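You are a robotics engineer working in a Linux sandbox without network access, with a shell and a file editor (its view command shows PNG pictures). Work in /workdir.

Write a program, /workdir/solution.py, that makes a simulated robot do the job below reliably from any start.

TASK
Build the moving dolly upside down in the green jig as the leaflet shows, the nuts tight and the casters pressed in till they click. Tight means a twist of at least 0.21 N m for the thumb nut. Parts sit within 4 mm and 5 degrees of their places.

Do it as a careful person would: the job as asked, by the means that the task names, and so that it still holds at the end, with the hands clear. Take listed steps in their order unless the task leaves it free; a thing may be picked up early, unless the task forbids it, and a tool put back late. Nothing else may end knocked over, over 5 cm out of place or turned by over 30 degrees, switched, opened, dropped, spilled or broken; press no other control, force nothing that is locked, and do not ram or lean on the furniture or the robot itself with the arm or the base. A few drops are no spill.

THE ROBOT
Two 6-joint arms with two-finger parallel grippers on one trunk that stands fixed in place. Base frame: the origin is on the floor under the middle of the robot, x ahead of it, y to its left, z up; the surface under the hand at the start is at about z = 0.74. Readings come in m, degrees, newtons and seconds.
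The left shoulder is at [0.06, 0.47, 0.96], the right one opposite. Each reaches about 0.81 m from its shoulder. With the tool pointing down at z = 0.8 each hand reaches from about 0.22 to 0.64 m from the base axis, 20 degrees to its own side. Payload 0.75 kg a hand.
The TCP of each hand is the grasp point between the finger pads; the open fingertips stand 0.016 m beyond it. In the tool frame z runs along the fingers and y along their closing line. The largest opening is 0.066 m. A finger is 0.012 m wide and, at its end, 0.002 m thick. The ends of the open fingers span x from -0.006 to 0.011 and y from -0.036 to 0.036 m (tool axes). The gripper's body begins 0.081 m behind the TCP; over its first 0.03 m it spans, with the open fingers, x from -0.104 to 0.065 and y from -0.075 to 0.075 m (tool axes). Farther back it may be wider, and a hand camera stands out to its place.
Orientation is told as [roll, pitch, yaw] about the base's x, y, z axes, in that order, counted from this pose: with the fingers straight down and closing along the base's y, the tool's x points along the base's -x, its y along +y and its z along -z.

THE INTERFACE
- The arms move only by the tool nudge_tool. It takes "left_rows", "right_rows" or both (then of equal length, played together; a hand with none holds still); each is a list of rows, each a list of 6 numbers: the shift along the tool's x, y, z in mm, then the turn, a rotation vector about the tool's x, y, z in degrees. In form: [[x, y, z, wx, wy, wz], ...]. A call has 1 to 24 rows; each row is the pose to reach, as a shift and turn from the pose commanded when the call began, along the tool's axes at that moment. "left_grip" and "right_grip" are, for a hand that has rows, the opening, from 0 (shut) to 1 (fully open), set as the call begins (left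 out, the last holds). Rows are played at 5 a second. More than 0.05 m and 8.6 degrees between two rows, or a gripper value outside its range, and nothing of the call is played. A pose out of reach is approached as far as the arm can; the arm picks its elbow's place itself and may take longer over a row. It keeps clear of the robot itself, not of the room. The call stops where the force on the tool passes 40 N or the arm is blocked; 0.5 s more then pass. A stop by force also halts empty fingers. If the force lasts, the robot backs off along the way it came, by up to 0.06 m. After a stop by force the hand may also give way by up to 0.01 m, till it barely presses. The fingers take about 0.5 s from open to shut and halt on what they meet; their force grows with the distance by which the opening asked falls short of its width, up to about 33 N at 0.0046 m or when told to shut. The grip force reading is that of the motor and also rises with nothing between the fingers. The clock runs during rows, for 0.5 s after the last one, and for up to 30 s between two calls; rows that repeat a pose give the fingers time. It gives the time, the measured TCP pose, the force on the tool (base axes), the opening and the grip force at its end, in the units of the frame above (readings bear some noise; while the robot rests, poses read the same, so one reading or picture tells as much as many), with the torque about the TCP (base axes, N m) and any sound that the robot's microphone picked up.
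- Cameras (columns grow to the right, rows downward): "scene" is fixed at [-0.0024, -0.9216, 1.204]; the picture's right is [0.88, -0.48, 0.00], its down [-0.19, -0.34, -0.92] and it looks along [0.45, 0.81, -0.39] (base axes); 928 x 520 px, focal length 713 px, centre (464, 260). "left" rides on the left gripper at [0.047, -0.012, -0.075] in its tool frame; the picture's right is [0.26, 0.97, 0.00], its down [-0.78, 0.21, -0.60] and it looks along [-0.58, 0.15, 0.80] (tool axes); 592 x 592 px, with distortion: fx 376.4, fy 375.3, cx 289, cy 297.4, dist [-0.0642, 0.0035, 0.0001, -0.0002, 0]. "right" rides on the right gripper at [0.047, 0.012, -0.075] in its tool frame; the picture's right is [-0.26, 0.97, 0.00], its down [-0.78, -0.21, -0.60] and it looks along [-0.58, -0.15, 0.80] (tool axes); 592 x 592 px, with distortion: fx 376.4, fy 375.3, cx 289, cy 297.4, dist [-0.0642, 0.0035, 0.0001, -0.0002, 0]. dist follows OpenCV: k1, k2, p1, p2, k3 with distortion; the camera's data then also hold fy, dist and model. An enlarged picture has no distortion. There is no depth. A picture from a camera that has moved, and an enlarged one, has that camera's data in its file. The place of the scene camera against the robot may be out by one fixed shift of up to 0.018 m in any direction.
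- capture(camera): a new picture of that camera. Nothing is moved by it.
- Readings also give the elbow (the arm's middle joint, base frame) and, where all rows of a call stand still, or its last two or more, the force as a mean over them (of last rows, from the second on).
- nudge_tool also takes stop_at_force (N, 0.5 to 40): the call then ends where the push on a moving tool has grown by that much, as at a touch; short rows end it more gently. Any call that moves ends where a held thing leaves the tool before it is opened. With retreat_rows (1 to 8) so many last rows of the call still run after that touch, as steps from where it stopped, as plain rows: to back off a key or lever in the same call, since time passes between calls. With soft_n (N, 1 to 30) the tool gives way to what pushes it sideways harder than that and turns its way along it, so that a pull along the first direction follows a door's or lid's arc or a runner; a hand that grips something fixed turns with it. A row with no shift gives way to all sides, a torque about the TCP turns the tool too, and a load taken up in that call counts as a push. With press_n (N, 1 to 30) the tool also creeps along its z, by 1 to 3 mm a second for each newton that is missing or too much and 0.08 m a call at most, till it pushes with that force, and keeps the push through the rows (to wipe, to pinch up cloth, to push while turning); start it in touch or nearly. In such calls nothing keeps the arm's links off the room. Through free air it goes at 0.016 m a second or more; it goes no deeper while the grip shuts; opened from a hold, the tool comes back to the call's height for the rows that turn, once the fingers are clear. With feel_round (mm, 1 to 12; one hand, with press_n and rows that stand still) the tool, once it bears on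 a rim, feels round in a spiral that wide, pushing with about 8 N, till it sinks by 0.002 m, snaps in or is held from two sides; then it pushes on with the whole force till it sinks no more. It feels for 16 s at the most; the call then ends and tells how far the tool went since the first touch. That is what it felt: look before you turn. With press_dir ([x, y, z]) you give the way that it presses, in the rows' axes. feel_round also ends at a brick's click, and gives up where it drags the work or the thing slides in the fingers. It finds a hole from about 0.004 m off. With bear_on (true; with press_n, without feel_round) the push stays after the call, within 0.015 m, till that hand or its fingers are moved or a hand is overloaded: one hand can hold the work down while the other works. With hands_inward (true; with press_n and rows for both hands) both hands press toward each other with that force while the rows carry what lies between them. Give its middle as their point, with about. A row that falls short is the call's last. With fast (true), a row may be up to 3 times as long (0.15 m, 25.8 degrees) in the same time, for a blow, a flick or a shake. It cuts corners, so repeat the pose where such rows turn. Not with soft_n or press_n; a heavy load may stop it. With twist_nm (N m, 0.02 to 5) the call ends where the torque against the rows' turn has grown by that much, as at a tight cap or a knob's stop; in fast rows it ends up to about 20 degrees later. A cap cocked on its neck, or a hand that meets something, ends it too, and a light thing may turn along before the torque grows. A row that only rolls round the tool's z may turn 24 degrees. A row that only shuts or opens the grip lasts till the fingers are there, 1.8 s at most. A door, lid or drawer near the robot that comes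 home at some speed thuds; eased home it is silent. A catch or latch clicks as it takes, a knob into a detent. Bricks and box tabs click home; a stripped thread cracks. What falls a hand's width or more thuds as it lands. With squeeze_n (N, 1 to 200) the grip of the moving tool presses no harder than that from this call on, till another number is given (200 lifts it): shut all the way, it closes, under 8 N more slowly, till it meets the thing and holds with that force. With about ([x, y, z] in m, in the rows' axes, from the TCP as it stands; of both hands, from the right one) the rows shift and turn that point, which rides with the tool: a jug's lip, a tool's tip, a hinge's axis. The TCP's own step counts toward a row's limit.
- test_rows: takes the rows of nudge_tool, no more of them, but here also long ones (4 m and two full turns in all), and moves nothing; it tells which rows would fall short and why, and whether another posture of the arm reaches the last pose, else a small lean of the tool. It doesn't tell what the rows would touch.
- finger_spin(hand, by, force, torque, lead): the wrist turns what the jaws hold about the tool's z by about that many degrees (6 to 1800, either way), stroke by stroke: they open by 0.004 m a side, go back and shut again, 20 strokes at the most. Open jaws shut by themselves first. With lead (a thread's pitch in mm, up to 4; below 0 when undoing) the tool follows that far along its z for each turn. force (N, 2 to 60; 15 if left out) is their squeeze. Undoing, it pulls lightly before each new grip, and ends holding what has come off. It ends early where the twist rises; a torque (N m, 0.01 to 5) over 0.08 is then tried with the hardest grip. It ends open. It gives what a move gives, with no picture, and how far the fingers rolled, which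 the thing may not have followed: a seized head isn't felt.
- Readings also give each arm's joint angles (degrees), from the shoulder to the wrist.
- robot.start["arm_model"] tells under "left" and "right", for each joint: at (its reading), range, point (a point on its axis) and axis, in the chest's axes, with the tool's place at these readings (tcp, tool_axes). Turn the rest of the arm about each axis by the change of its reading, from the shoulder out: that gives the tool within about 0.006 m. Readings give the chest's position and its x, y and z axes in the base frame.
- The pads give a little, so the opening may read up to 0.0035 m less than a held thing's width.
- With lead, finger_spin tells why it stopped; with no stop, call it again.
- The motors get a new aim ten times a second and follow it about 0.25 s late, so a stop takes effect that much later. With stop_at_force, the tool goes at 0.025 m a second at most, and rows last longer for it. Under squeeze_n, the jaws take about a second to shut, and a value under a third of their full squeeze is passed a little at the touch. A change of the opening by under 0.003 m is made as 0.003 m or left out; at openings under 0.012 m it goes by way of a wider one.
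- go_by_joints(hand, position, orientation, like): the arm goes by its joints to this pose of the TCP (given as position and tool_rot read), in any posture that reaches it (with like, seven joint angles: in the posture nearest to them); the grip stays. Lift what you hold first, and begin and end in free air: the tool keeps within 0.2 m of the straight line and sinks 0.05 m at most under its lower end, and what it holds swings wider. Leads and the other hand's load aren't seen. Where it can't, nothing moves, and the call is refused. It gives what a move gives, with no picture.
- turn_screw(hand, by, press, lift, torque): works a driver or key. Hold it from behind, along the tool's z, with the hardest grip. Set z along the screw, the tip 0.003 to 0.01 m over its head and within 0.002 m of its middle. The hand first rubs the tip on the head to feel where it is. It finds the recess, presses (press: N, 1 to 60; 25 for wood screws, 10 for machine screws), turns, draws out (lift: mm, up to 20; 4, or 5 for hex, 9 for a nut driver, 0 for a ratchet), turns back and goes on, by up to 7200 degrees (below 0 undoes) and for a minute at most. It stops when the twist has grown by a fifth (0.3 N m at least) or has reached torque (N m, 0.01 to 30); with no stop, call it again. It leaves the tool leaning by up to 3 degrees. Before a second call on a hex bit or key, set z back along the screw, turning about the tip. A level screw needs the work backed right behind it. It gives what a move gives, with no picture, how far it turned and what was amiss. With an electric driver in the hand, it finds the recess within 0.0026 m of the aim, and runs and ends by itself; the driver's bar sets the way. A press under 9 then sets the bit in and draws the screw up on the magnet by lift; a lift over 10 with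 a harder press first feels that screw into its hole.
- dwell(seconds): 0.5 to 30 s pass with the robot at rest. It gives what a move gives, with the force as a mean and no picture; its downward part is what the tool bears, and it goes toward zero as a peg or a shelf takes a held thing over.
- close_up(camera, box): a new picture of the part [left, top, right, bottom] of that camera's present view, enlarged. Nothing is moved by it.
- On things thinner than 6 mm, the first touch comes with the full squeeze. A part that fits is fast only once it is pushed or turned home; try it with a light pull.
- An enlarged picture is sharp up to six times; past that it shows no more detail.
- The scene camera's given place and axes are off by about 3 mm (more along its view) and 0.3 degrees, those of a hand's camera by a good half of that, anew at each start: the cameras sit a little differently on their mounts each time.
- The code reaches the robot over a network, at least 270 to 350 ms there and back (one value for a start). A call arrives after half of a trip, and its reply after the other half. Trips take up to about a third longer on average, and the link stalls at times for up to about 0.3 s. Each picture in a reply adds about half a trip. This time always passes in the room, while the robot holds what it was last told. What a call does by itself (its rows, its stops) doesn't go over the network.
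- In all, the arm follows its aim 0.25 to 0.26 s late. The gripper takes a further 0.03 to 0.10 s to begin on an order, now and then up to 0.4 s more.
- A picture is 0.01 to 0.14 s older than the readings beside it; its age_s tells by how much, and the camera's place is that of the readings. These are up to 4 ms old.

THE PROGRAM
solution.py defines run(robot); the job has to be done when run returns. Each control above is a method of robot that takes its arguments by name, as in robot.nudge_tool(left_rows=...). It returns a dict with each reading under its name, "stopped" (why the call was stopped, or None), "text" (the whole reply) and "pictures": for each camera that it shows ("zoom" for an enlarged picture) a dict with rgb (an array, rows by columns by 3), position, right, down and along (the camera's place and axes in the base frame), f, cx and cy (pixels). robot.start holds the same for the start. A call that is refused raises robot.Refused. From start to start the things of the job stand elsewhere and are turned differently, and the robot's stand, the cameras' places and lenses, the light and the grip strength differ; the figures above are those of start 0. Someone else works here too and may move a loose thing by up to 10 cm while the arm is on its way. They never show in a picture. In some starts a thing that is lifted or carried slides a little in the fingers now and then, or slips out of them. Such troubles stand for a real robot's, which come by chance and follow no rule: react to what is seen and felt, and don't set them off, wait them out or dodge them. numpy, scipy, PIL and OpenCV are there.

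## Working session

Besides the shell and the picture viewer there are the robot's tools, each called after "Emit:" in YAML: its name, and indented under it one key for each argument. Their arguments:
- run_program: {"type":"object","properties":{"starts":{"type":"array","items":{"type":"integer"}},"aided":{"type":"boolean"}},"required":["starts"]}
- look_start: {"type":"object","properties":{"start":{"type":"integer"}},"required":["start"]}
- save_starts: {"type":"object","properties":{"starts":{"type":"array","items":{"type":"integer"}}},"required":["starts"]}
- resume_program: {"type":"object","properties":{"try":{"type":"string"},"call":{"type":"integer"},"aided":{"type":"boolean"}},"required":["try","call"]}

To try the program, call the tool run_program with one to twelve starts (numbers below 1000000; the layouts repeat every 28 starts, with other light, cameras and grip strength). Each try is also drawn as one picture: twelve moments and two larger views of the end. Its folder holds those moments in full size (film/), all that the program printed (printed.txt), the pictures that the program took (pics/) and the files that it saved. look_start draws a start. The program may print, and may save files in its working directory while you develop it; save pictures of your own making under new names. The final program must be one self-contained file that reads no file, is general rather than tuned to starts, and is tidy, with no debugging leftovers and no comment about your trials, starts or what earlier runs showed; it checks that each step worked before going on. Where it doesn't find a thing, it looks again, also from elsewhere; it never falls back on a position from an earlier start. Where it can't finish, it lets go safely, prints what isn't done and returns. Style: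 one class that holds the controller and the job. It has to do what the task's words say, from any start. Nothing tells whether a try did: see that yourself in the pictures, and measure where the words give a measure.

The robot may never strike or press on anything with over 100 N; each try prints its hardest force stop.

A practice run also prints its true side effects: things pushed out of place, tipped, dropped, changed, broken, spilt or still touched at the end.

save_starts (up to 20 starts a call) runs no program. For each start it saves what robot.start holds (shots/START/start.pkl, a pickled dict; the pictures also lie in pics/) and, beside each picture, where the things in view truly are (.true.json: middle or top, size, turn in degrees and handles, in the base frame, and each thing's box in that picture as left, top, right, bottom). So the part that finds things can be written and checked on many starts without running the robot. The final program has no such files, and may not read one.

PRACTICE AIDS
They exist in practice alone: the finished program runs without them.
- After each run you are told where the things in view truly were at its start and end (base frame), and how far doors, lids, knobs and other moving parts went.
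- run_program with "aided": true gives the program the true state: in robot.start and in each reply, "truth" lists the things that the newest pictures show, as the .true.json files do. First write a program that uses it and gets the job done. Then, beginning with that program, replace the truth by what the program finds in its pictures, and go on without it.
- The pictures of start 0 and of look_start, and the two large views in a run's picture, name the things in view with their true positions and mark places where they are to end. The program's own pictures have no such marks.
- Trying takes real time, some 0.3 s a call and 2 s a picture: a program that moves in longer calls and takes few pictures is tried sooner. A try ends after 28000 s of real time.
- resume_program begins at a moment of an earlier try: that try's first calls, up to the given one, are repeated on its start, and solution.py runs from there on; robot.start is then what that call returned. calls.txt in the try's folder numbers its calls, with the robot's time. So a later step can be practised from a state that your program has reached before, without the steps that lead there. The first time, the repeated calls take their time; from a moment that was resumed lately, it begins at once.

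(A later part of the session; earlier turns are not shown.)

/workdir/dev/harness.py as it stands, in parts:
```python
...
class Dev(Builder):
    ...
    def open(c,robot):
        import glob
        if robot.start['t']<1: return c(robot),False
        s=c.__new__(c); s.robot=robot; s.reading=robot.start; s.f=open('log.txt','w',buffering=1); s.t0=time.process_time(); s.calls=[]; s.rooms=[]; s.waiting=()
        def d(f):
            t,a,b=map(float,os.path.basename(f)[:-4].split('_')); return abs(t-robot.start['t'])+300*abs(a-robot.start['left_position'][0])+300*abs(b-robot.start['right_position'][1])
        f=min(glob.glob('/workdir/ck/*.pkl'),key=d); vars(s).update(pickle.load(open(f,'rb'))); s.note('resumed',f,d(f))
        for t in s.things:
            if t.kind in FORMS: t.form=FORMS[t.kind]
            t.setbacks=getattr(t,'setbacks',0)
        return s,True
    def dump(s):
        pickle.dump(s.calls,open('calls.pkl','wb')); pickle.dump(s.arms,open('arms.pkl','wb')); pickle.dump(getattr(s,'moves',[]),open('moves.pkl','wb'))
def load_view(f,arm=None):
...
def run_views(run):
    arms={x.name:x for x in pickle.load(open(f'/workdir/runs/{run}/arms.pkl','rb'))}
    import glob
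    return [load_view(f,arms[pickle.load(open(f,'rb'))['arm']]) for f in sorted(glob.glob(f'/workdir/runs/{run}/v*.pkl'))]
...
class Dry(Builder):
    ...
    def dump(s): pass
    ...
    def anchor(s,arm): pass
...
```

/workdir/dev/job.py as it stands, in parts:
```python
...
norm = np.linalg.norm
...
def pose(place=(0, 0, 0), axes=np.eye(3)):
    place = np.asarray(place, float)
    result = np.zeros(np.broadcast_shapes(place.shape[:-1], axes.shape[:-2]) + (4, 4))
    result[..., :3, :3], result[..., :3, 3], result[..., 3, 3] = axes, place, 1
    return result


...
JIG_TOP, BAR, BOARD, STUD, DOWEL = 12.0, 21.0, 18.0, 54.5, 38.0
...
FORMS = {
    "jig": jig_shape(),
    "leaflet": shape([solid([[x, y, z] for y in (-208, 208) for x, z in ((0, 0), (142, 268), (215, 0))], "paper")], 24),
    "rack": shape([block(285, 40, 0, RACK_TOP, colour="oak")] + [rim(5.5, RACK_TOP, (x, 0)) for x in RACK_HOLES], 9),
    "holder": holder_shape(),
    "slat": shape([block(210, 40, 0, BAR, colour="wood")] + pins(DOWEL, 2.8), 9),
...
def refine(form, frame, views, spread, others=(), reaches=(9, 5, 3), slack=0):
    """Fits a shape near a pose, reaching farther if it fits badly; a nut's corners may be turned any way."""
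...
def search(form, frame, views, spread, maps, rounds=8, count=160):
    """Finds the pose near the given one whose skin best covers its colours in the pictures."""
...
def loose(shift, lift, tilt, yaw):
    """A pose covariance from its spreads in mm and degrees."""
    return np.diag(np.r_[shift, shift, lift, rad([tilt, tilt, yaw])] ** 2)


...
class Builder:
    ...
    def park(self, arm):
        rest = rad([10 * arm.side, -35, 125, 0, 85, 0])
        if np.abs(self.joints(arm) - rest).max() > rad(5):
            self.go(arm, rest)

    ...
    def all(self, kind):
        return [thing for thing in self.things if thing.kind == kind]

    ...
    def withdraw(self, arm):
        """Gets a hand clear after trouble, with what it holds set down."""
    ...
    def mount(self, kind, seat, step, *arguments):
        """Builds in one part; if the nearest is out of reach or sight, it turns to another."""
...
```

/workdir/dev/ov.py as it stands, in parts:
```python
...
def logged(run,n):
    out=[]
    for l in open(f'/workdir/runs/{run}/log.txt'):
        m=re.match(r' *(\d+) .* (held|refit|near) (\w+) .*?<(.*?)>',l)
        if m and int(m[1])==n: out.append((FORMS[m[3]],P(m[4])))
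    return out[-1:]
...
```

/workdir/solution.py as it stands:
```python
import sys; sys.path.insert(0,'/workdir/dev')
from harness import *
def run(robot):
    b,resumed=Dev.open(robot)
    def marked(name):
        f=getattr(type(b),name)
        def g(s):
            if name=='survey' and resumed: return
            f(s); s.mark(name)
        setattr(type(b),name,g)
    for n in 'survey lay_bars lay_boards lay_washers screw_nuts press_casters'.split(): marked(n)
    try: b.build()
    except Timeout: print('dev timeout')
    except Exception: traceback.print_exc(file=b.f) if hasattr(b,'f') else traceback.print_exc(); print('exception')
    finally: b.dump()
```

```bash
cd /workdir; W=170 dev/lg 035_start52 | sed -n '/MARK survey/,$p' | grep -v follow | head -60; head -3 runs/035_start34/calls.txt; sed -n '126,132p' runs/035_start34/calls.txt | cut -c1-200
```

```text
67 138s MARK survey call 67
67 138s plans 0.00 0.00 False 0
67 138s fetch rail right <3.0 0.0 23.0 | 180.0 0.0 180.0> 56.00 <0.0 -100.0 12.0 | 0.0 0.0 0.0>
70 164s refit rail 0.72 333 <-30.3 -205.7 -0.1 | -0.0 -0.1 -0.5> [0.9 0.5 0.6 | 0.10 -0.05 -0.15]
74 172s closed 55.70 26.20 [-0.5 0.7 0.3 | 0.33 -0.01 -0.01]
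76 174s held rail 55.70 0.79 408 <-31.4 -203.8 28.6 | -0.2 -0.4 -0.1> [0.2 -0.8 0.3 | -0.16 -0.27 0.12]
76 174s bring 0.02 <0.0 -100.0 12.0 | 0.0 0.0 0.0>
78 177s held rail 55.70 0.76 408 <-3.3 -102.4 41.1 | -0.4 0.5 0.1> [0.0 -0.1 -0.1 | -0.06 -0.07 0.02]
78 177s offset 0.70 111 [0.4 0.1 0.2 | 0.00 -0.04 -0.07]
82 183s held rail 55.70 0.78 410 <1.0 -99.1 15.9 | -0.2 -0.0 -0.3> [-0.1 0.0 0.1 | -0.02 0.04 -0.02]
82 183s over [0.5 0.7 3.7 | -0.15 0.03 -0.20]
82 183s tap [0. 0. 0.] [0.53 0.74] 3.97 -0.11
84 185s held rail 55.70 0.78 408 <1.6 -98.6 12.7 | -0.2 -0.2 -0.1> [-0.0 -0.0 -0.0 | -0.03 -0.08 0.00]
84 185s over [0.7 0.5 0.6 | -0.18 -0.16 0.19]
87 189s refit rail 0.72 327 <1.6 -98.7 12.4 | 0.2 -0.0 -0.1> [0.6 0.5 0.2 | 0.24 0.03 0.20]
87 189s offset 0.71 155 [0.6 0.2 -0.1 | 0.00 -0.02 -0.11]
87 189s laid rail [1.0 1.1 0.5 | 0.24 0.01 0.04]
87 189s DONE rail
87 189s plans 12.92 12.85 False 0
87 189s fetch slat right <-50.6 1.3 23.3 | 173.1 -29.8 3.5> 40.00 <-17.6 -197.8 0.0 | 0.0 0.0 0.0>
89 196s refit slat 0.01 208 <167.1 2.3 -0.3 | 0.0 -0.1 91.2> [-1.4 -0.1 -0.0 | 0.01 -0.05 -0.24]
89 196s TROUBLE the slat is not where it was
99 220s near nut 0.73 <140.6 -151.0 8.1 | 0.5 -0.5 -18.0>
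99 220s near slat 0.22 <192.2 15.1 4.2 | -0.3 2.5 94.5>
99 220s seek slat 0.41 <195.0 64.5 0.2 | 0.1 0.0 90.8>
107 244s near board 0.37 <-0.2 225.2 4.7 | -2.9 -3.0 -2.7>
107 244s near slat 0.24 <189.4 14.0 6.3 | -1.6 3.6 93.2>
107 244s near slat 0.36 <193.1 63.5 -1.2 | -1.6 -1.7 92.2>
107 244s seek slat 0.34 <191.2 64.5 0.8 | -0.1 0.4 92.9>
114 266s near slat 0.21 <190.9 15.3 4.6 | -0.7 3.7 94.0>
114 266s seek slat 0.77 <185.6 64.6 -0.6 | -0.2 -0.2 90.9>
114 266s plans inf inf False 0
114 266s plans inf inf True 0
114 266s plans inf inf True 1
114 266s clear board <1.5 213.6 -0.5 | -0.2 -0.0 -0.5>
121 284s near board 0.81 <114.3 296.4 -0.8 | -0.4 0.1 175.7>
121 284s near slat 0.34 <195.9 65.3 3.5 | 2.3 -1.2 91.2>
121 284s near board 0.74 <1.4 214.0 -0.5 | 0.7 0.0 -0.5>
121 284s plans 0.00 0.00 False 0
121 284s fetch board left <3.0 0.0 23.0 | 180.0 0.0 180.0> 50.00 <119.3 220.3 0.0 | 0.0 0.0 0.0>
123 292s refit board 0.82 314 <1.8 214.1 -0.8 | 0.3 -0.1 -0.5> [0.5 0.0 -0.3 | -0.40 -0.14 -0.07]
127 299s closed 49.90 25.80 [0.3 -0.4 -0.4 | -0.27 -0.05 -0.12]
129 302s held board 49.90 0.81 383 <0.9 212.9 21.8 | -0.2 -0.3 -0.6> [-0.1 0.2 -0.0 | -0.62 -0.18 -0.03]
129 302s bring 0.07 <-96.0 330.5 0.0 | 0.0 0.0 90.0>
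131 307s held board 49.90 0.79 384 <-96.2 330.2 30.8 | -0.0 0.1 89.4> [-0.0 -0.0 -0.0 | -0.01 -0.10 0.00]
136 315s near board 0.70 <-94.6 336.6 -1.2 | -1.3 0.0 90.0>
136 315s TROUBLE the slat was hemmed in
146 341s near slat 0.77 <185.7 64.0 -0.7 | -0.4 -0.3 90.9>
146 341s plans inf inf False 0
146 341s plans inf inf True 0
146 341s TROUBLE no arm can take the slat where it has to go
154 364s near slat 0.36 <195.4 64.5 0.7 | -1.2 0.2 90.7>
154 364s seek slat 0.36 <195.3 64.4 0.4 | 0.1 0.1 90.8>
162 390s near slat 0.78 <185.6 64.5 -0.3 | -0.4 -0.3 90.9>
162 390s near slat 0.00 None
162 390s seek slat 0.78 <185.5 64.5 -0.2 | -0.2 -0.2 90.9>
162 390s plans inf inf False 0
162 390s plans inf inf True 0
162 390s TROUBLE no arm can take the slat where it has to go
162 390s plans inf inf False 0
1 1.0 s go_by_joints
2 2.0 s go_by_joints
3 6.5 s nudge_tool
126 269.2 s nudge_tool
127 269.6 s capture
128 272.5 s nudge_tool
129 273.7 s go_by_joints
130 275.0 s nudge_tool
131 276.4 s nudge_tool
132 279.2 s nudge_tool
```

```bash
cd /workdir; W=170 dev/lg 035_start51 | awk '$1>=195 && $1<=260' | grep -v follow | head -60; cat dev/ov.py
```

```text
199 407s near board 0.62 <-34.6 26.8 32.4 | 0.3 -0.2 -90.2>
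199 407s plans 0.46 0.46 False 0
199 407s fetch board right <8.3 0.0 21.0 | 180.0 -20.0 180.0> 50.00 <78.9 0.1 33.0 | 0.0 0.0 90.0>
201 411s refit board 0.65 335 <-34.6 28.2 33.3 | -0.1 -0.3 -90.3> [-0.0 1.4 0.9 | -0.05 0.40 -0.02]
205 419s closed 49.60 27.40 [-0.4 -0.5 -0.4 | -0.02 -0.08 -0.19]
207 421s held board 49.60 0.66 286 <-37.1 27.6 56.5 | -1.3 -0.6 -90.3> [0.3 2.7 0.3 | 0.47 0.33 0.13]
207 421s bring 0.03 <78.9 0.1 33.0 | 0.0 0.0 -90.0>
209 424s held board 49.60 0.69 285 <78.1 -2.7 86.9 | -0.6 -0.2 -90.0> [-0.0 -1.1 0.0 | 0.01 0.19 0.02]
209 424s offset 0.64 338 [0.7 0.4 1.0 | 0.13 0.09 0.02]
213 430s held board 49.60 0.69 284 <79.9 2.0 66.8 | 0.1 -0.2 -89.9> [-0.0 1.4 -0.1 | -0.30 0.17 0.01]
213 430s over [0.3 1.5 32.8 | -0.28 -0.23 0.10]
213 430s tap [0. 0. 0.] [-1.62  0.25] 0.23 0.99
217 436s held board 49.60 0.69 282 <81.2 -0.3 67.1 | 1.2 -0.1 -89.9> [0.2 -0.0 0.1 | -0.48 -0.72 0.02]
217 436s over [1.6 -0.8 33.1 | -0.28 -1.25 0.08]
217 436s tap [0.36 0.04 0.  ] [0.7  1.56] -0.10 0.97
221 442s held board 49.60 0.68 280 <80.2 -0.1 67.0 | 0.9 -0.2 -90.4> [0.1 -0.2 0.0 | -0.42 -0.53 0.04]
221 442s over [0.6 -0.5 33.0 | -0.29 -1.00 -0.41]
221 442s tap [ 0.24 -0.4  -0.04] [0.45 0.53] -0.04 1.01
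225 448s held board 49.60 0.68 278 <78.9 0.4 67.1 | 0.5 -0.2 -90.1> [0.0 -0.1 0.0 | -0.45 -0.10 -0.01]
225 448s over [-0.7 -0.1 33.1 | -0.32 -0.55 -0.11]
225 448s tap [ 0.28 -1.05 -0.04] [-0.   -0.73] -0.19 1.12
229 454s held board 49.60 0.69 276 <78.5 -0.8 67.2 | 0.6 -0.1 -90.1> [0.1 0.0 0.0 | -0.52 -0.26 0.02]
229 454s over [-1.1 -1.2 33.2 | -0.25 -0.65 -0.07]
229 454s tap [ 2.07 -0.45  0.02] [ 1.16 -1.12] -0.18 0.88
233 461s held board 49.60 0.69 275 <77.7 0.5 67.0 | 0.1 -0.2 -90.2> [-0.1 -0.3 -0.1 | -0.53 0.30 0.02]
233 461s over [-1.9 0.0 33.0 | -0.29 -0.17 -0.20]
233 461s tap [-1.12 -2.31 -0.1 ] [-0.11 -1.95] -0.01 1.01
237 467s held board 49.60 0.69 273 <80.0 -1.5 67.2 | 0.8 -0.1 -90.0> [0.1 -0.1 0.1 | -0.28 -0.58 -0.04]
237 467s over [0.4 -1.9 33.2 | -0.26 -0.88 0.00]
237 467s tap [ 2.57  0.24 -0.08] [1.83 0.32] -0.19 0.91
241 473s held board 49.60 0.68 271 <80.5 2.0 67.1 | 0.1 -0.2 -90.2> [-0.0 0.1 -0.1 | -0.54 0.14 0.01]
241 473s over [0.9 1.6 33.1 | -0.29 -0.16 -0.23]
241 473s tap [-1.1   2.27 -0.13] [-1.64  0.89] -0.10 1.02
245 479s held board 49.60 0.68 269 <79.2 2.2 67.3 | 0.2 -0.1 -90.1> [-0.0 -0.9 -0.0 | -0.33 0.04 -0.02]
245 479s over [-0.4 1.8 33.3 | -0.22 -0.26 -0.14]
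245 479s tap [-2.83 -1.28  0.  ] [-1.86 -0.47] -0.16 0.77
249 486s held board 49.60 0.68 268 <83.3 1.8 67.4 | 1.2 -0.2 -90.2> [0.2 0.4 0.2 | -0.40 -0.82 -0.01]
249 486s over [3.7 1.3 33.3 | -0.33 -1.26 -0.21]
249 486s tap [-0.45  3.31 -0.09] [-1.39  3.67] -0.42 1.13
253 492s held board 49.60 0.74 389 <83.7 -9.0 69.3 | 6.3 -0.2 -89.9> [1.3 -6.7 -4.6 | -0.94 -5.76 -0.01]
253 492s over [4.1 -9.4 35.3 | -0.34 -6.43 0.08]
253 492s tap [ 2.73  1.73 -0.09] [9.33 4.03] -2.42 1.19
257 498s held board 49.60 0.73 265 <81.2 -0.6 67.6 | -2.5 -1.3 -89.9> [-0.9 -2.3 -1.0 | -1.81 3.04 0.24]
257 498s over [1.6 -1.0 33.6 | -1.42 2.36 0.11]
257 498s tap [ 2.73  1.73 -0.09] [0.96 1.58] -2.55 4.93
"""ov.py RUN n[:x0,y0,w] ... : views with the logged poses of that call (held/refit) and the jig"""
import sys,re; sys.path.insert(0,'/workdir/dev')
from harness import *
def P(s):
    x=list(map(float,s.replace('|','').split())); return pose(x[:3],Rotation.from_euler('xyz',x[3:],degrees=True).as_matrix())
def logged(run,n):
    out=[]
    for l in open(f'/workdir/runs/{run}/log.txt'):
        m=re.match(r' *(\d+) .* (held|refit|near) (\w+) .*?<(.*?)>',l)
        if m and int(m[1])==n: out.append((FORMS[m[3]],P(m[4])))
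    return out[-1:]
if __name__=='__main__':
    ims=[]; run=sys.argv[1]; S=int(os.environ.get('S',480))
    for a in sys.argv[2:]:
        if 'start' in a: run=a; continue
        n=int(a.split(':')[0]); c=list(map(int,a.split(':')[1].split(','))) if ':' in a else (0,0,640)
        import glob; n=min((int(f[-8:-4]) for f in glob.glob(f'/workdir/runs/{run}/v*.pkl')),key=lambda k:abs(k-n))
        ims.append(overlay(load_view(f'/workdir/runs/{run}/v{n:04d}.pkl'),logged(run,n)+[(JIG,np.eye(4))]*int(os.environ.get('J',0)),S/c[2],c,blind=False))
    sheet(ims,int(os.environ.get('C',3)))
```

```bash
cd /workdir; cat > dev/t9.py <<'EOF'
import sys; sys.path.insert(0,'/workdir/dev')
from t5 import *
from ov import logged
def check(run,ns):
    for n in ns:
        v=load_view(f'/workdir/runs/{run}/v{n:04d}.pkl'); form,F=logged(run,n)[0]
        fits=[refine(form,f,[v],loose(2,2,3,3),reaches=(14,9,5,3)) for f in [F]+list(F@SLIDES)]
        print(run,n,' | '.join('%.3f %d %+.1f'%(f.quality,f.count,(inverse(F)@f.frame)[0,3]) for f in fits))
check('035_start51',[207,209,213,217,221,225,229,233,245,249,253])
for run in ['035_start29','035_start36','035_start42','035_start43','035_start47']:
    ns=[int(l.split()[0]) for l in open(f'runs/{run}/log.txt') if re.search(r' held (board|rail|slat)',l)]
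    check(run,ns[::3][:10])
EOF
python3 dev/t9.py
```

```text
035_start51 207 0.667 286 -0.1 | 0.637 295 -6.1 | 0.707 280 +8.7 | 0.602 312 -15.7 | 0.710 282 +9.3
035_start51 209 0.688 283 +0.3 | 0.647 294 -6.1 | 0.740 282 +8.0 | 0.619 312 -16.6 | 0.681 278 +15.1
035_start51 213 0.692 282 +0.1 | 0.654 295 -6.6 | 0.729 280 +8.8 | 0.624 310 -15.8 | 0.740 279 +9.6
035_start51 217 0.688 279 +0.0 | 0.657 289 -6.5 | 0.730 279 +8.9 | 0.625 306 -15.9 | 0.735 278 +9.6
035_start51 221 0.682 278 +0.1 | 0.673 278 -5.1 | 0.728 278 +8.7 | 0.629 301 -16.1 | 0.688 276 +13.3
035_start51 225 0.689 276 -0.1 | 0.660 287 -8.6 | 0.734 274 +8.7 | 0.634 298 -16.0 | 0.692 273 +13.6
035_start51 229 0.686 275 +0.2 | 0.660 282 -7.8 | 0.724 274 +8.9 | 0.633 294 -15.9 | 0.721 271 +9.7
035_start51 233 0.687 273 +0.1 | 0.671 276 -8.5 | 0.722 272 +8.8 | 0.632 290 -16.4 | 0.682 267 +14.8
035_start51 245 0.675 268 -0.7 | 0.665 268 -8.0 | 0.721 266 +8.2 | 0.643 278 -16.5 | 0.691 259 +17.1
035_start51 249 0.683 266 -0.2 | 0.674 267 -7.7 | 0.727 265 +8.6 | 0.642 278 -16.4 | 0.691 259 +15.0
035_start51 253 0.724 269 +1.9 | 0.682 271 -7.0 | 0.685 267 +7.6 | 0.723 385 -11.2 | 0.737 379 +11.3
035_start29 75 0.742 403 +0.1 | 0.738 404 -0.5 | 0.736 403 +0.7 | 0.687 387 -10.4 | 0.636 417 +16.0
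035_start29 85 0.786 403 +0.0 | 0.784 403 -0.6 | 0.785 404 +0.7 | 0.726 393 -9.2 | 0.665 417 +17.3
035_start29 93 0.787 405 +0.0 | 0.788 404 -0.7 | 0.784 404 +0.6 | 0.724 393 -9.3 | 0.632 440 +21.4
035_start29 131 0.799 273 -0.1 | 0.788 272 -1.0 | 0.791 272 +0.9 | 0.622 285 -20.2 | 0.713 260 +11.5
035_start29 139 0.799 273 +0.0 | 0.791 271 -0.7 | 0.791 273 +1.0 | 0.682 275 -12.0 | 0.710 262 +11.7
035_start29 151 0.800 274 +0.0 | 0.791 275 -1.0 | 0.797 272 +1.0 | 0.681 278 -13.6 | 0.717 266 +10.3
035_start29 163 0.799 274 +0.0 | 0.795 273 -0.9 | 0.792 274 +1.1 | 0.688 277 -13.6 | 0.698 260 +14.0
035_start29 175 0.801 274 -0.1 | 0.791 274 -1.3 | 0.793 273 +0.9 | 0.678 394 -15.0 | 0.722 265 +11.1
035_start29 187 0.802 275 +0.0 | 0.795 274 -1.0 | 0.792 275 +1.1 | 0.663 283 -13.2 | 0.726 268 +10.0
035_start29 204 0.593 398 -0.1 | 0.591 400 -0.6 | 0.596 397 +0.4 | 0.574 403 -13.4 | 0.589 376 +11.1
035_start36 93 0.654 407 -0.0 | 0.651 407 -0.7 | 0.652 408 +0.7 | 0.633 386 -13.5 | 0.554 415 +10.7
035_start36 103 0.659 406 +0.0 | 0.643 404 -0.7 | 0.651 408 +0.7 | 0.608 391 -12.2 | 0.557 416 +11.3
035_start36 118 0.657 158 +0.0 | 0.510 163 -5.3 | 0.667 158 +0.0 | 0.384 175 -12.0 | 0.386 140 +14.5
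035_start36 138 0.791 275 -0.1 | 0.786 276 -0.9 | 0.780 276 +1.1 | 0.692 265 -12.9 | 0.699 389 +11.0
035_start36 148 0.788 277 -0.1 | 0.781 278 -1.2 | 0.779 278 +1.2 | 0.707 268 -12.1 | 0.756 277 +2.5
035_start36 165 0.693 404 +0.1 | 0.694 402 -0.3 | 0.691 406 +0.5 | 0.597 393 -12.3 | 0.635 409 +7.9
035_start36 177 0.704 399 +0.0 | 0.706 400 -0.4 | 0.709 396 +0.4 | 0.610 294 -11.7 | 0.648 415 +18.7
035_start36 206 0.734 283 -0.1 | 0.689 287 -8.5 | 0.693 281 +7.5 | 0.688 287 -9.5 | 0.688 277 +14.3
035_start36 226 0.727 289 +0.1 | 0.662 285 -8.7 | 0.640 301 +8.7 | 0.652 283 -12.9 | 0.616 307 +13.9
035_start36 234 0.737 292 +0.0 | 0.686 288 -6.9 | 0.661 305 +8.3 | 0.678 285 -12.8 | 0.642 315 +13.7
035_start42 76 0.770 404 +0.0 | 0.766 403 -0.5 | 0.766 404 +0.5 | 0.692 391 -10.4 | 0.676 412 +9.9
035_start42 86 0.747 406 +0.1 | 0.738 405 -0.6 | 0.738 405 +0.7 | 0.665 391 -10.1 | 0.622 419 +15.4
035_start42 101 0.506 294 -0.0 | 0.390 267 -5.4 | 0.437 296 +2.2 | 0.368 237 -14.1 | 0.210 304 +9.0
035_start42 112 0.447 309 +0.1 | 0.458 305 -1.8 | 0.456 306 -0.0 | 0.442 243 -15.4 | 0.268 312 +9.1
035_start42 122 0.417 290 +0.0 | 0.337 259 -4.9 | 0.324 291 +2.6 | 0.272 238 -12.6 | 0.180 289 +11.0
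035_start42 132 0.368 289 +0.2 | 0.307 251 -6.8 | 0.433 293 -0.4 | 0.270 221 -15.7 | 0.226 265 +10.2
035_start42 144 0.439 293 -0.0 | 0.407 290 +0.5 | 0.444 294 -0.0 | 0.250 246 -13.6 | 0.243 260 +11.9
035_start42 156 0.402 295 -0.4 | 0.363 282 -4.6 | 0.440 291 -0.9 | 0.255 247 -14.5 | 0.199 274 +9.4
035_start42 168 0.388 295 +0.1 | 0.289 249 -7.4 | 0.430 291 -0.4 | 0.243 244 -14.9 | 0.178 261 +11.8
035_start42 178 0.396 292 +0.0 | 0.371 292 -1.2 | 0.407 293 -0.0 | 0.255 234 -12.8 | 0.198 260 +11.3
035_start43 76 0.747 399 +0.0 | 0.747 398 -0.5 | 0.748 397 +0.6 | 0.681 383 -11.7 | 0.626 414 +17.8
035_start43 84 0.751 397 +0.0 | 0.753 397 -0.6 | 0.747 397 +0.6 | 0.694 383 -9.9 | 0.666 413 +16.1
035_start43 136 0.763 275 -0.1 | 0.768 274 -0.4 | 0.682 268 +3.7 | 0.614 283 -12.9 | 0.632 255 +13.3
035_start43 144 0.747 271 +0.1 | 0.735 273 -0.4 | 0.668 266 +3.4 | 0.620 392 -13.4 | 0.628 255 +11.7
035_start43 163 0.767 397 -0.0 | 0.763 401 -0.4 | 0.764 396 +0.3 | 0.681 403 -13.3 | 0.677 382 +10.2
035_start43 174 0.759 398 -0.0 | 0.758 400 -0.3 | 0.759 397 +0.4 | 0.648 410 -9.6 | 0.669 380 +9.9
035_start43 200 0.467 262 -0.1 | 0.479 264 -5.6 | 0.524 217 +9.6 | 0.676 186 -13.7 | 0.581 209 +10.9
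035_start43 211 0.617 292 +0.0 | 0.654 281 -6.1 | 0.723 267 +9.3 | 0.688 248 -13.8 | 0.650 243 +15.8
035_start43 223 0.608 287 +0.1 | 0.627 278 -6.2 | 0.716 259 +8.7 | 0.658 264 -10.5 | 0.633 237 +16.3
035_start43 235 0.621 282 +1.2 | 0.613 295 -6.3 | 0.728 256 +7.4 | 0.657 278 -13.2 | 0.636 238 +16.3
035_start47 94 0.771 404 +0.0 | 0.773 403 -0.4 | 0.770 407 +0.6 | 0.669 387 -11.6 | 0.674 414 +11.9
035_start47 102 0.774 403 +0.0 | 0.772 401 -0.6 | 0.777 403 +0.5 | 0.681 391 -10.4 | 0.682 419 +14.1
035_start47 121 0.744 249 -0.0 | 0.596 258 -5.4 | 0.620 241 +4.9 | 0.563 265 -15.1 | 0.566 232 +14.3
035_start47 139 0.659 401 +0.0 | 0.663 404 -0.3 | 0.656 401 +0.4 | 0.604 407 -9.2 | 0.614 382 +11.6
035_start47 149 0.640 401 +0.0 | 0.640 403 -0.4 | 0.639 401 +0.5 | 0.556 413 -10.3 | 0.593 383 +11.9
035_start47 190 0.664 281 -0.1 | 0.605 289 -8.8 | 0.618 277 +7.9 | 0.587 294 -13.6 | 0.616 279 +9.4
035_start47 198 0.732 281 -0.0 | 0.684 282 -7.7 | 0.689 278 +8.9 | 0.649 297 -16.1 | 0.682 277 +13.8
035_start47 219 0.733 282 +0.3 | 0.701 280 -7.7 | 0.680 287 +9.1 | 0.692 275 -14.9 | 0.657 293 +15.7
```

```bash
cd /workdir; cat > dev/sol_hack.py <<'EOF'
import sys; sys.path.insert(0,'/workdir/dev')
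from harness import *
import glob
def P(s):
    x=list(map(float,s.replace('|','').split())); return pose(x[:3],Rotation.from_euler('xyz',x[3:],degrees=True).as_matrix())
def load(robot,run,label):
    t=[float(l.split()[1]) for l in open(f'/workdir/runs/{run}/log.txt') if 'MARK '+label in l][0]
    arms=pickle.load(open(f'/workdir/runs/{run}/arms.pkl','rb'))
    fs=[f for f in glob.glob('/workdir/ck/*.pkl') if abs(float(os.path.basename(f).split('_')[0])-t)<.06]
    f=min(fs,key=lambda f:norm(pickle.load(open(f,'rb'))['arms'][0].errors-arms[0].errors))
    s=Dev.__new__(Dev); s.robot=robot; s.reading=robot.start; s.f=open('log.txt','w',buffering=1); s.t0=time.process_time(); s.calls=[]; s.rooms=[]; s.waiting=()
    vars(s).update(pickle.load(open(f,'rb')))
    for t in s.things:
        if t.kind in FORMS: t.form=FORMS[t.kind]
    for a in s.arms: s.anchor(a)
    return s
def nearest(b,kind,p): return min(b.all(kind),key=lambda t:norm(t.frame[:2,3]-p))
def run(robot):
    if robot.start['t']>270:
        b=load(robot,'035_start34','survey')
        r=nearest(b,'rail',[-45,-236]); r.frame=r.home=pose([0,-100,12])
        nearest(b,'caster',[-82,-160]).frame=P('40.7 -320.9 19.7 | 0.4 0.7 0.6')
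        s=b.all('slat')[0]; s.frame=P('-6.7 -123.9 103.1 | 0.1 1.9 179.3'); s.score=0
    else:
        b=load(robot,'035_start52','survey')
        r=nearest(b,'rail',[-30,-205]); r.frame=r.home=pose([0,-100,12])
        s=b.all('slat')[0]; s.frame=P('185.6 64.6 -0.6 | -0.2 -0.2 90.9'); s.score=.77
    Dev.limit=700
    try:
        for a in b.arms: b.withdraw(a)
        b.mount('slat',pose([0,0,JIG_TOP]),b.lay,7.7)
        for a in b.arms: b.park(a)
    except Timeout: print('dev timeout')
    except Exception: traceback.print_exc(file=b.f); print('exception')
    finally: b.dump()
EOF
cp dev/sol_hack.py solution.py
```

```text
(no output)
```

Emit:
resume_program:
  try: "035_start34"
  call: 129

```text
start 34: the program ran to its end; ended at 646 s after 137 calls; force stops 0; side effects: none; picture: runs/036_start34/film.png
truly, at the start (base frame, m): middle slat middle [0.622, -0.071, 0.759], turned 5.0 degrees; carpeted rail middle [0.401, -0.314, 0.767], turned -90.0 degrees; long board middle [0.438, 0.137, 0.749], turned -5.0 degrees; carpeted rail middle [0.456, 0.333, 0.767], turned -75.0 degrees; long board middle [0.475, 0.228, 0.749], turned -3.0 degrees; washer middle [0.36, -0.493, 0.757], turned -90.0 degrees; washer middle [0.42, -0.493, 0.757], turned -90.0 degrees; washer middle [0.48, -0.493, 0.757], turned -90.0 degrees; washer middle [0.524, -0.497, 0.753], turned -85.0 degrees; thumb nut middle [0.732, -0.37, 0.747], turned 28.0 degrees; caster middle [0.363, -0.225, 0.771], turned 78.0 degrees; thumb nut middle [0.605, -0.226, 0.747], turned 179.0 degrees; caster middle [0.637, -0.488, 0.755], turned 75.0 degrees; thumb nut middle [0.419, -0.444, 0.747], turned 129.0 degrees; caster middle [0.516, -0.44, 0.755], turned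 -98.0 degrees; thumb nut middle [0.62, -0.306, 0.747], turned -50.0 degrees
truly, at the end (base frame, m): middle slat middle [0.604, -0.079, 0.756], turned -179.0 degrees; carpeted rail middle [0.445, -0.177, 0.779], turned -90.0 degrees; long board middle [0.519, 0.151, 0.749], turned 0.0 degrees; carpeted rail middle [0.456, 0.333, 0.767], turned -75.0 degrees; long board middle [0.475, 0.228, 0.749], turned -3.0 degrees; washer middle [0.36, -0.493, 0.757], turned -90.0 degrees; washer middle [0.42, -0.493, 0.757], turned -90.0 degrees; washer middle [0.48, -0.493, 0.757], turned -90.0 degrees; washer middle [0.524, -0.497, 0.753], turned -85.0 degrees; thumb nut middle [0.732, -0.37, 0.747], turned 28.0 degrees; caster middle [0.491, -0.398, 0.776], turned 0.0 degrees; thumb nut middle [0.437, -0.261, 0.747], turned 168.0 degrees; caster middle [0.637, -0.488, 0.755], turned 75.0 degrees; thumb nut middle [0.419, -0.444, 0.747], turned 129.0 degrees; caster middle [0.516, -0.44, 0.755], turned -98.0 degrees; thumb nut middle [0.62, -0.306, 0.747], turned -50.0 degrees
exception
```

```bash
cd /workdir; W=170 dev/lg 036_start34 | grep -v -E 'follow|offset' | head -120
```

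```text
76 294s near slat 0.15 <-13.3 -113.8 99.7 | 1.0 -0.5 -179.9>
76 294s seek slat 0.49 <-9.5 -287.3 26.6 | 121.5 -0.6 175.9>
76 294s plans 0.00 0.00 False 0
76 294s fetch slat right <3.0 24.0 10.5 | -90.0 0.0 180.0> 21.00 <-18.0 -225.9 14.1 | 45.0 0.0 0.0>
79 319s refit slat 0.61 215 <-9.7 -287.6 25.1 | 123.5 -0.2 176.1> [-0.2 -0.3 -1.5 | -2.00 -0.28 0.25]
83 327s closed 25.50 33.10 [-1.1 -3.7 -4.2 | -0.06 0.26 -0.35]
85 329s held slat 21.30 0.77 328 <-8.4 -278.4 43.8 | 121.2 0.4 176.5> [2.2 1.5 0.4 | 2.61 -1.26 1.22]
85 329s bring 0.10 <155.3 -3.9 14.1 | 45.0 0.0 90.0>
88 337s held slat 21.30 0.67 250 <155.1 -4.0 43.5 | 45.8 0.2 88.9> [0.1 2.2 -0.1 | -0.18 0.60 -0.78]
93 345s near slat 0.31 <154.3 -5.1 15.5 | 45.4 1.1 89.4>
99 359s near nut 0.77 <159.5 -149.8 8.2 | -0.0 0.2 17.1>
99 359s near slat 0.72 <157.4 -2.3 13.8 | 43.9 0.3 90.6>
99 359s plans inf inf False 0
99 359s plans inf inf True 0
99 359s plans inf inf True 1
99 359s plans inf inf True 1
99 359s clear nut <159.5 -149.8 8.2 | -0.0 0.2 17.1>
99 359s plans 1.95 1.95 False 0
99 359s fetch nut right <-2.6 -1.9 12.3 | 180.0 -10.0 36.0> 27.70 <-54.4 -210.5 13.8 | 90.0 0.0 -15.0>
101 375s refit nut 0.75 223 <159.2 -149.7 7.9 | 0.0 0.2 16.7> [-0.3 0.0 -0.3 | 0.07 -0.02 -0.40]
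105 382s closed 27.30 32.90 [-0.8 -0.4 -0.1 | 0.27 0.04 0.11]
107 385s held nut 27.30 0.69 185 <155.2 -150.2 29.5 | 0.3 1.0 15.7> [0.6 0.1 -0.2 | 0.02 -0.24 -0.92]
107 385s bring 0.52 <94.3 -189.6 7.3 | 0.0 0.0 27.0>
109 388s held nut 27.30 0.73 185 <94.0 -187.5 38.6 | -0.2 -0.0 27.0> [-0.0 -0.1 -0.0 | -0.19 -0.20 -0.06]
114 396s near nut 0.73 <95.5 -188.8 7.0 | 0.1 0.5 -7.8>
114 396s TROUBLE the slat was hemmed in
124 421s near slat 0.71 <157.5 -2.7 14.1 | 44.1 0.6 90.4>
124 421s plans inf inf False 0
124 421s plans inf inf True 0
124 421s plans inf inf True 1
124 421s plans inf inf True 1
124 421s clear nut <95.5 -188.8 7.0 | 0.1 0.5 -7.8>
124 421s plans 0.71 0.71 False 0
124 421s fetch nut right <0.8 -0.6 13.0 | 180.0 0.0 144.0> 27.70 <-9.1 -183.6 7.3 | 0.0 0.0 150.0>
126 432s refit nut 0.72 239 <95.2 -189.3 7.2 | -0.0 0.3 -8.5> [-0.4 -0.5 0.2 | -0.12 -0.18 -0.74]
130 440s closed 27.30 33.00 [0.0 -0.4 0.5 | -0.33 -0.21 0.07]
132 442s held nut 27.30 0.73 184 <95.4 -190.3 34.2 | -0.1 -0.0 -8.2> [0.1 0.3 -0.1 | 0.26 -0.37 0.14]
132 442s bring 0.59 <-9.1 -183.6 7.3 | 0.0 0.0 -30.0>
134 445s held nut 27.30 0.73 187 <-8.8 -184.1 37.1 | -0.2 -0.1 -30.0> [-0.0 0.1 -0.0 | -0.04 -0.10 0.01]
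139 453s near nut 0.74 <-8.6 -183.4 7.1 | -0.1 -0.1 -29.6>
139 453s TROUBLE the slat was hemmed in
148 475s near slat 0.70 <157.9 -2.4 13.7 | 43.7 0.4 90.5>
148 475s plans inf inf False 0
148 475s plans inf inf True 0
148 475s plans inf inf True 1
148 475s clear board <-7.4 214.3 -0.4 | -0.1 0.1 174.9>
148 475s plans 0.00 0.00 False 0
148 475s fetch board left <3.0 0.0 23.0 | 180.0 0.0 180.0> 50.00 <103.3 227.1 0.0 | 0.0 0.0 0.0>
152 493s refit board 0.81 324 <-7.7 214.1 -0.7 | -0.4 -0.3 174.8> [-0.3 -0.2 -0.3 | 0.32 0.34 -0.03]
156 500s closed 49.70 33.40 [-0.3 1.0 0.1 | 0.02 0.27 0.09]
158 503s held board 49.70 0.77 399 <-9.4 215.5 23.3 | -0.6 -0.9 174.8> [0.9 -1.0 -0.1 | -0.06 -0.13 -0.07]
158 503s bring 0.02 <72.1 228.2 0.0 | 0.0 0.0 180.0>
160 505s held board 49.70 0.76 399 <71.7 230.9 29.4 | -0.3 -0.2 -179.8> [0.0 0.0 0.0 | 0.05 -0.01 -0.00]
165 514s near board 0.81 <72.8 228.6 -1.4 | -0.3 -0.4 -180.0>
165 514s TROUBLE the slat was hemmed in
175 542s near slat 0.71 <157.3 -2.6 13.5 | 44.0 0.2 90.7>
175 542s plans inf inf False 0
175 542s plans inf inf True 0
175 542s TROUBLE no arm can take the slat where it has to go
182 565s near slat 0.72 <158.0 -2.3 13.1 | 44.0 -0.2 90.7>
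182 565s plans inf inf False 0
182 565s plans inf inf True 0
182 565s TROUBLE no arm can take the slat where it has to go
182 565s plans inf inf False 0
182 565s plans inf inf True 0
182 565s TROUBLE no arm can take the slat where it has to go
189 592s near slat 0.73 <158.3 -2.5 13.8 | 43.8 0.3 90.6>
189 592s plans inf inf False 0
189 592s plans inf inf True 0
189 592s TROUBLE no arm can take the slat where it has to go
189 592s plans inf inf False 0
189 592s plans inf inf True 0
189 592s TROUBLE no arm can take the slat where it has to go
196 619s near slat 0.67 <158.2 -2.5 13.7 | 43.8 0.1 90.6>
196 619s plans inf inf False 0
196 619s plans inf inf True 0
196 619s TROUBLE no arm can take the slat where it has to go
196 619s plans inf inf False 0
196 619s plans inf inf True 0
196 619s TROUBLE no arm can take the slat where it has to go
203 645s near slat 0.65 <158.4 -2.3 13.8 | 44.0 0.2 90.6>
203 645s plans inf inf False 0
203 645s plans inf inf True 0
203 645s TROUBLE no arm can take the slat where it has to go
Traceback (most recent call last):
  File "solution.py", line 31, in run
    b.mount('slat',pose([0,0,JIG_TOP]),b.lay,7.7)
    ~~~~~~~^^^^^^^^^^^^^^^^^^^^^^^^^^^^^^^^^^^^^^
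  File "/workdir/dev/job.py", line 2142, in mount
    self.persist(step, thing, seat, *arguments)
    ~~~~~~~~~~~~^^^^^^^^^^^^^^^^^^^^^^^^^^^^^^^
  File "/workdir/dev/job.py", line 1974, in persist
    return step(thing, *arguments)
  File "/workdir/dev/job.py", line 1985, in lay
    arm = self.fetch(thing, goal[None])
  File "/workdir/dev/job.py", line 1828, in fetch
    raise Stuck(f"no arm can take the {thing.kind} where it has to go")
job.Stuck: no arm can take the slat where it has to go
```

View /workdir/runs/036_start34/film.png

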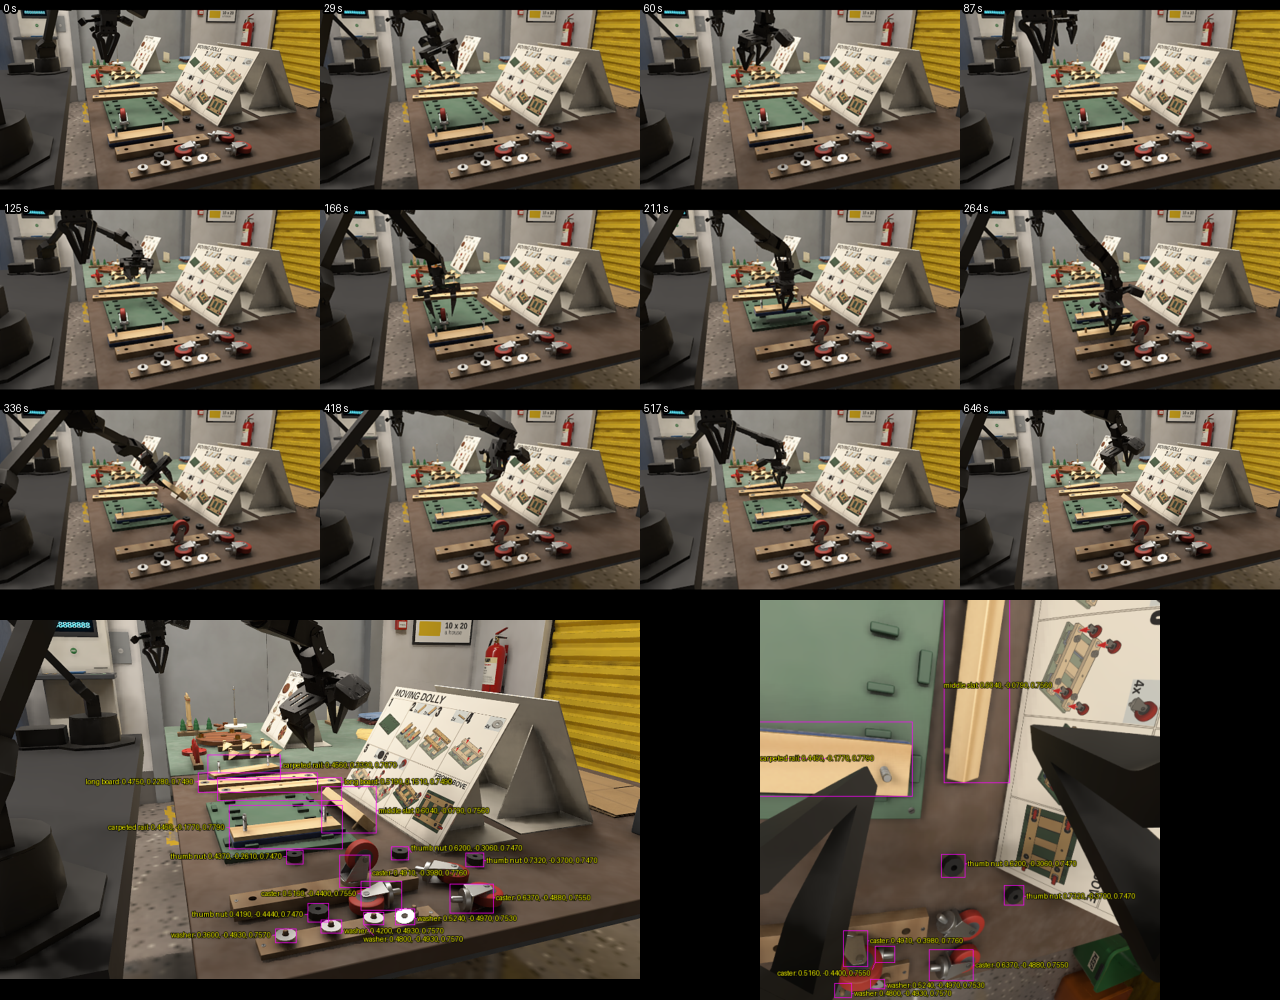

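```bash
cd /workdir; ls runs/036_start34/ | head -30 | tr '\n' ' '; S=420 C=3 python3 dev/ov.py 036_start34 79 85 88 93 95 99
```

```text
arms.pkl calls.pkl calls.txt film film.png log.txt moves.pkl pics printed.txt solution.py v0072.pkl v0074.pkl v0076.pkl v0079.pkl v0085.pkl v0088.pkl v0093.pkl v0095.pkl v0097.pkl v0099.pkl v0101.pkl v0107.pkl v0109.pkl v0114.pkl v0119.pkl v0122.pkl v0124.pkl v0126.pkl v0132.pkl v0134.pkl 
```

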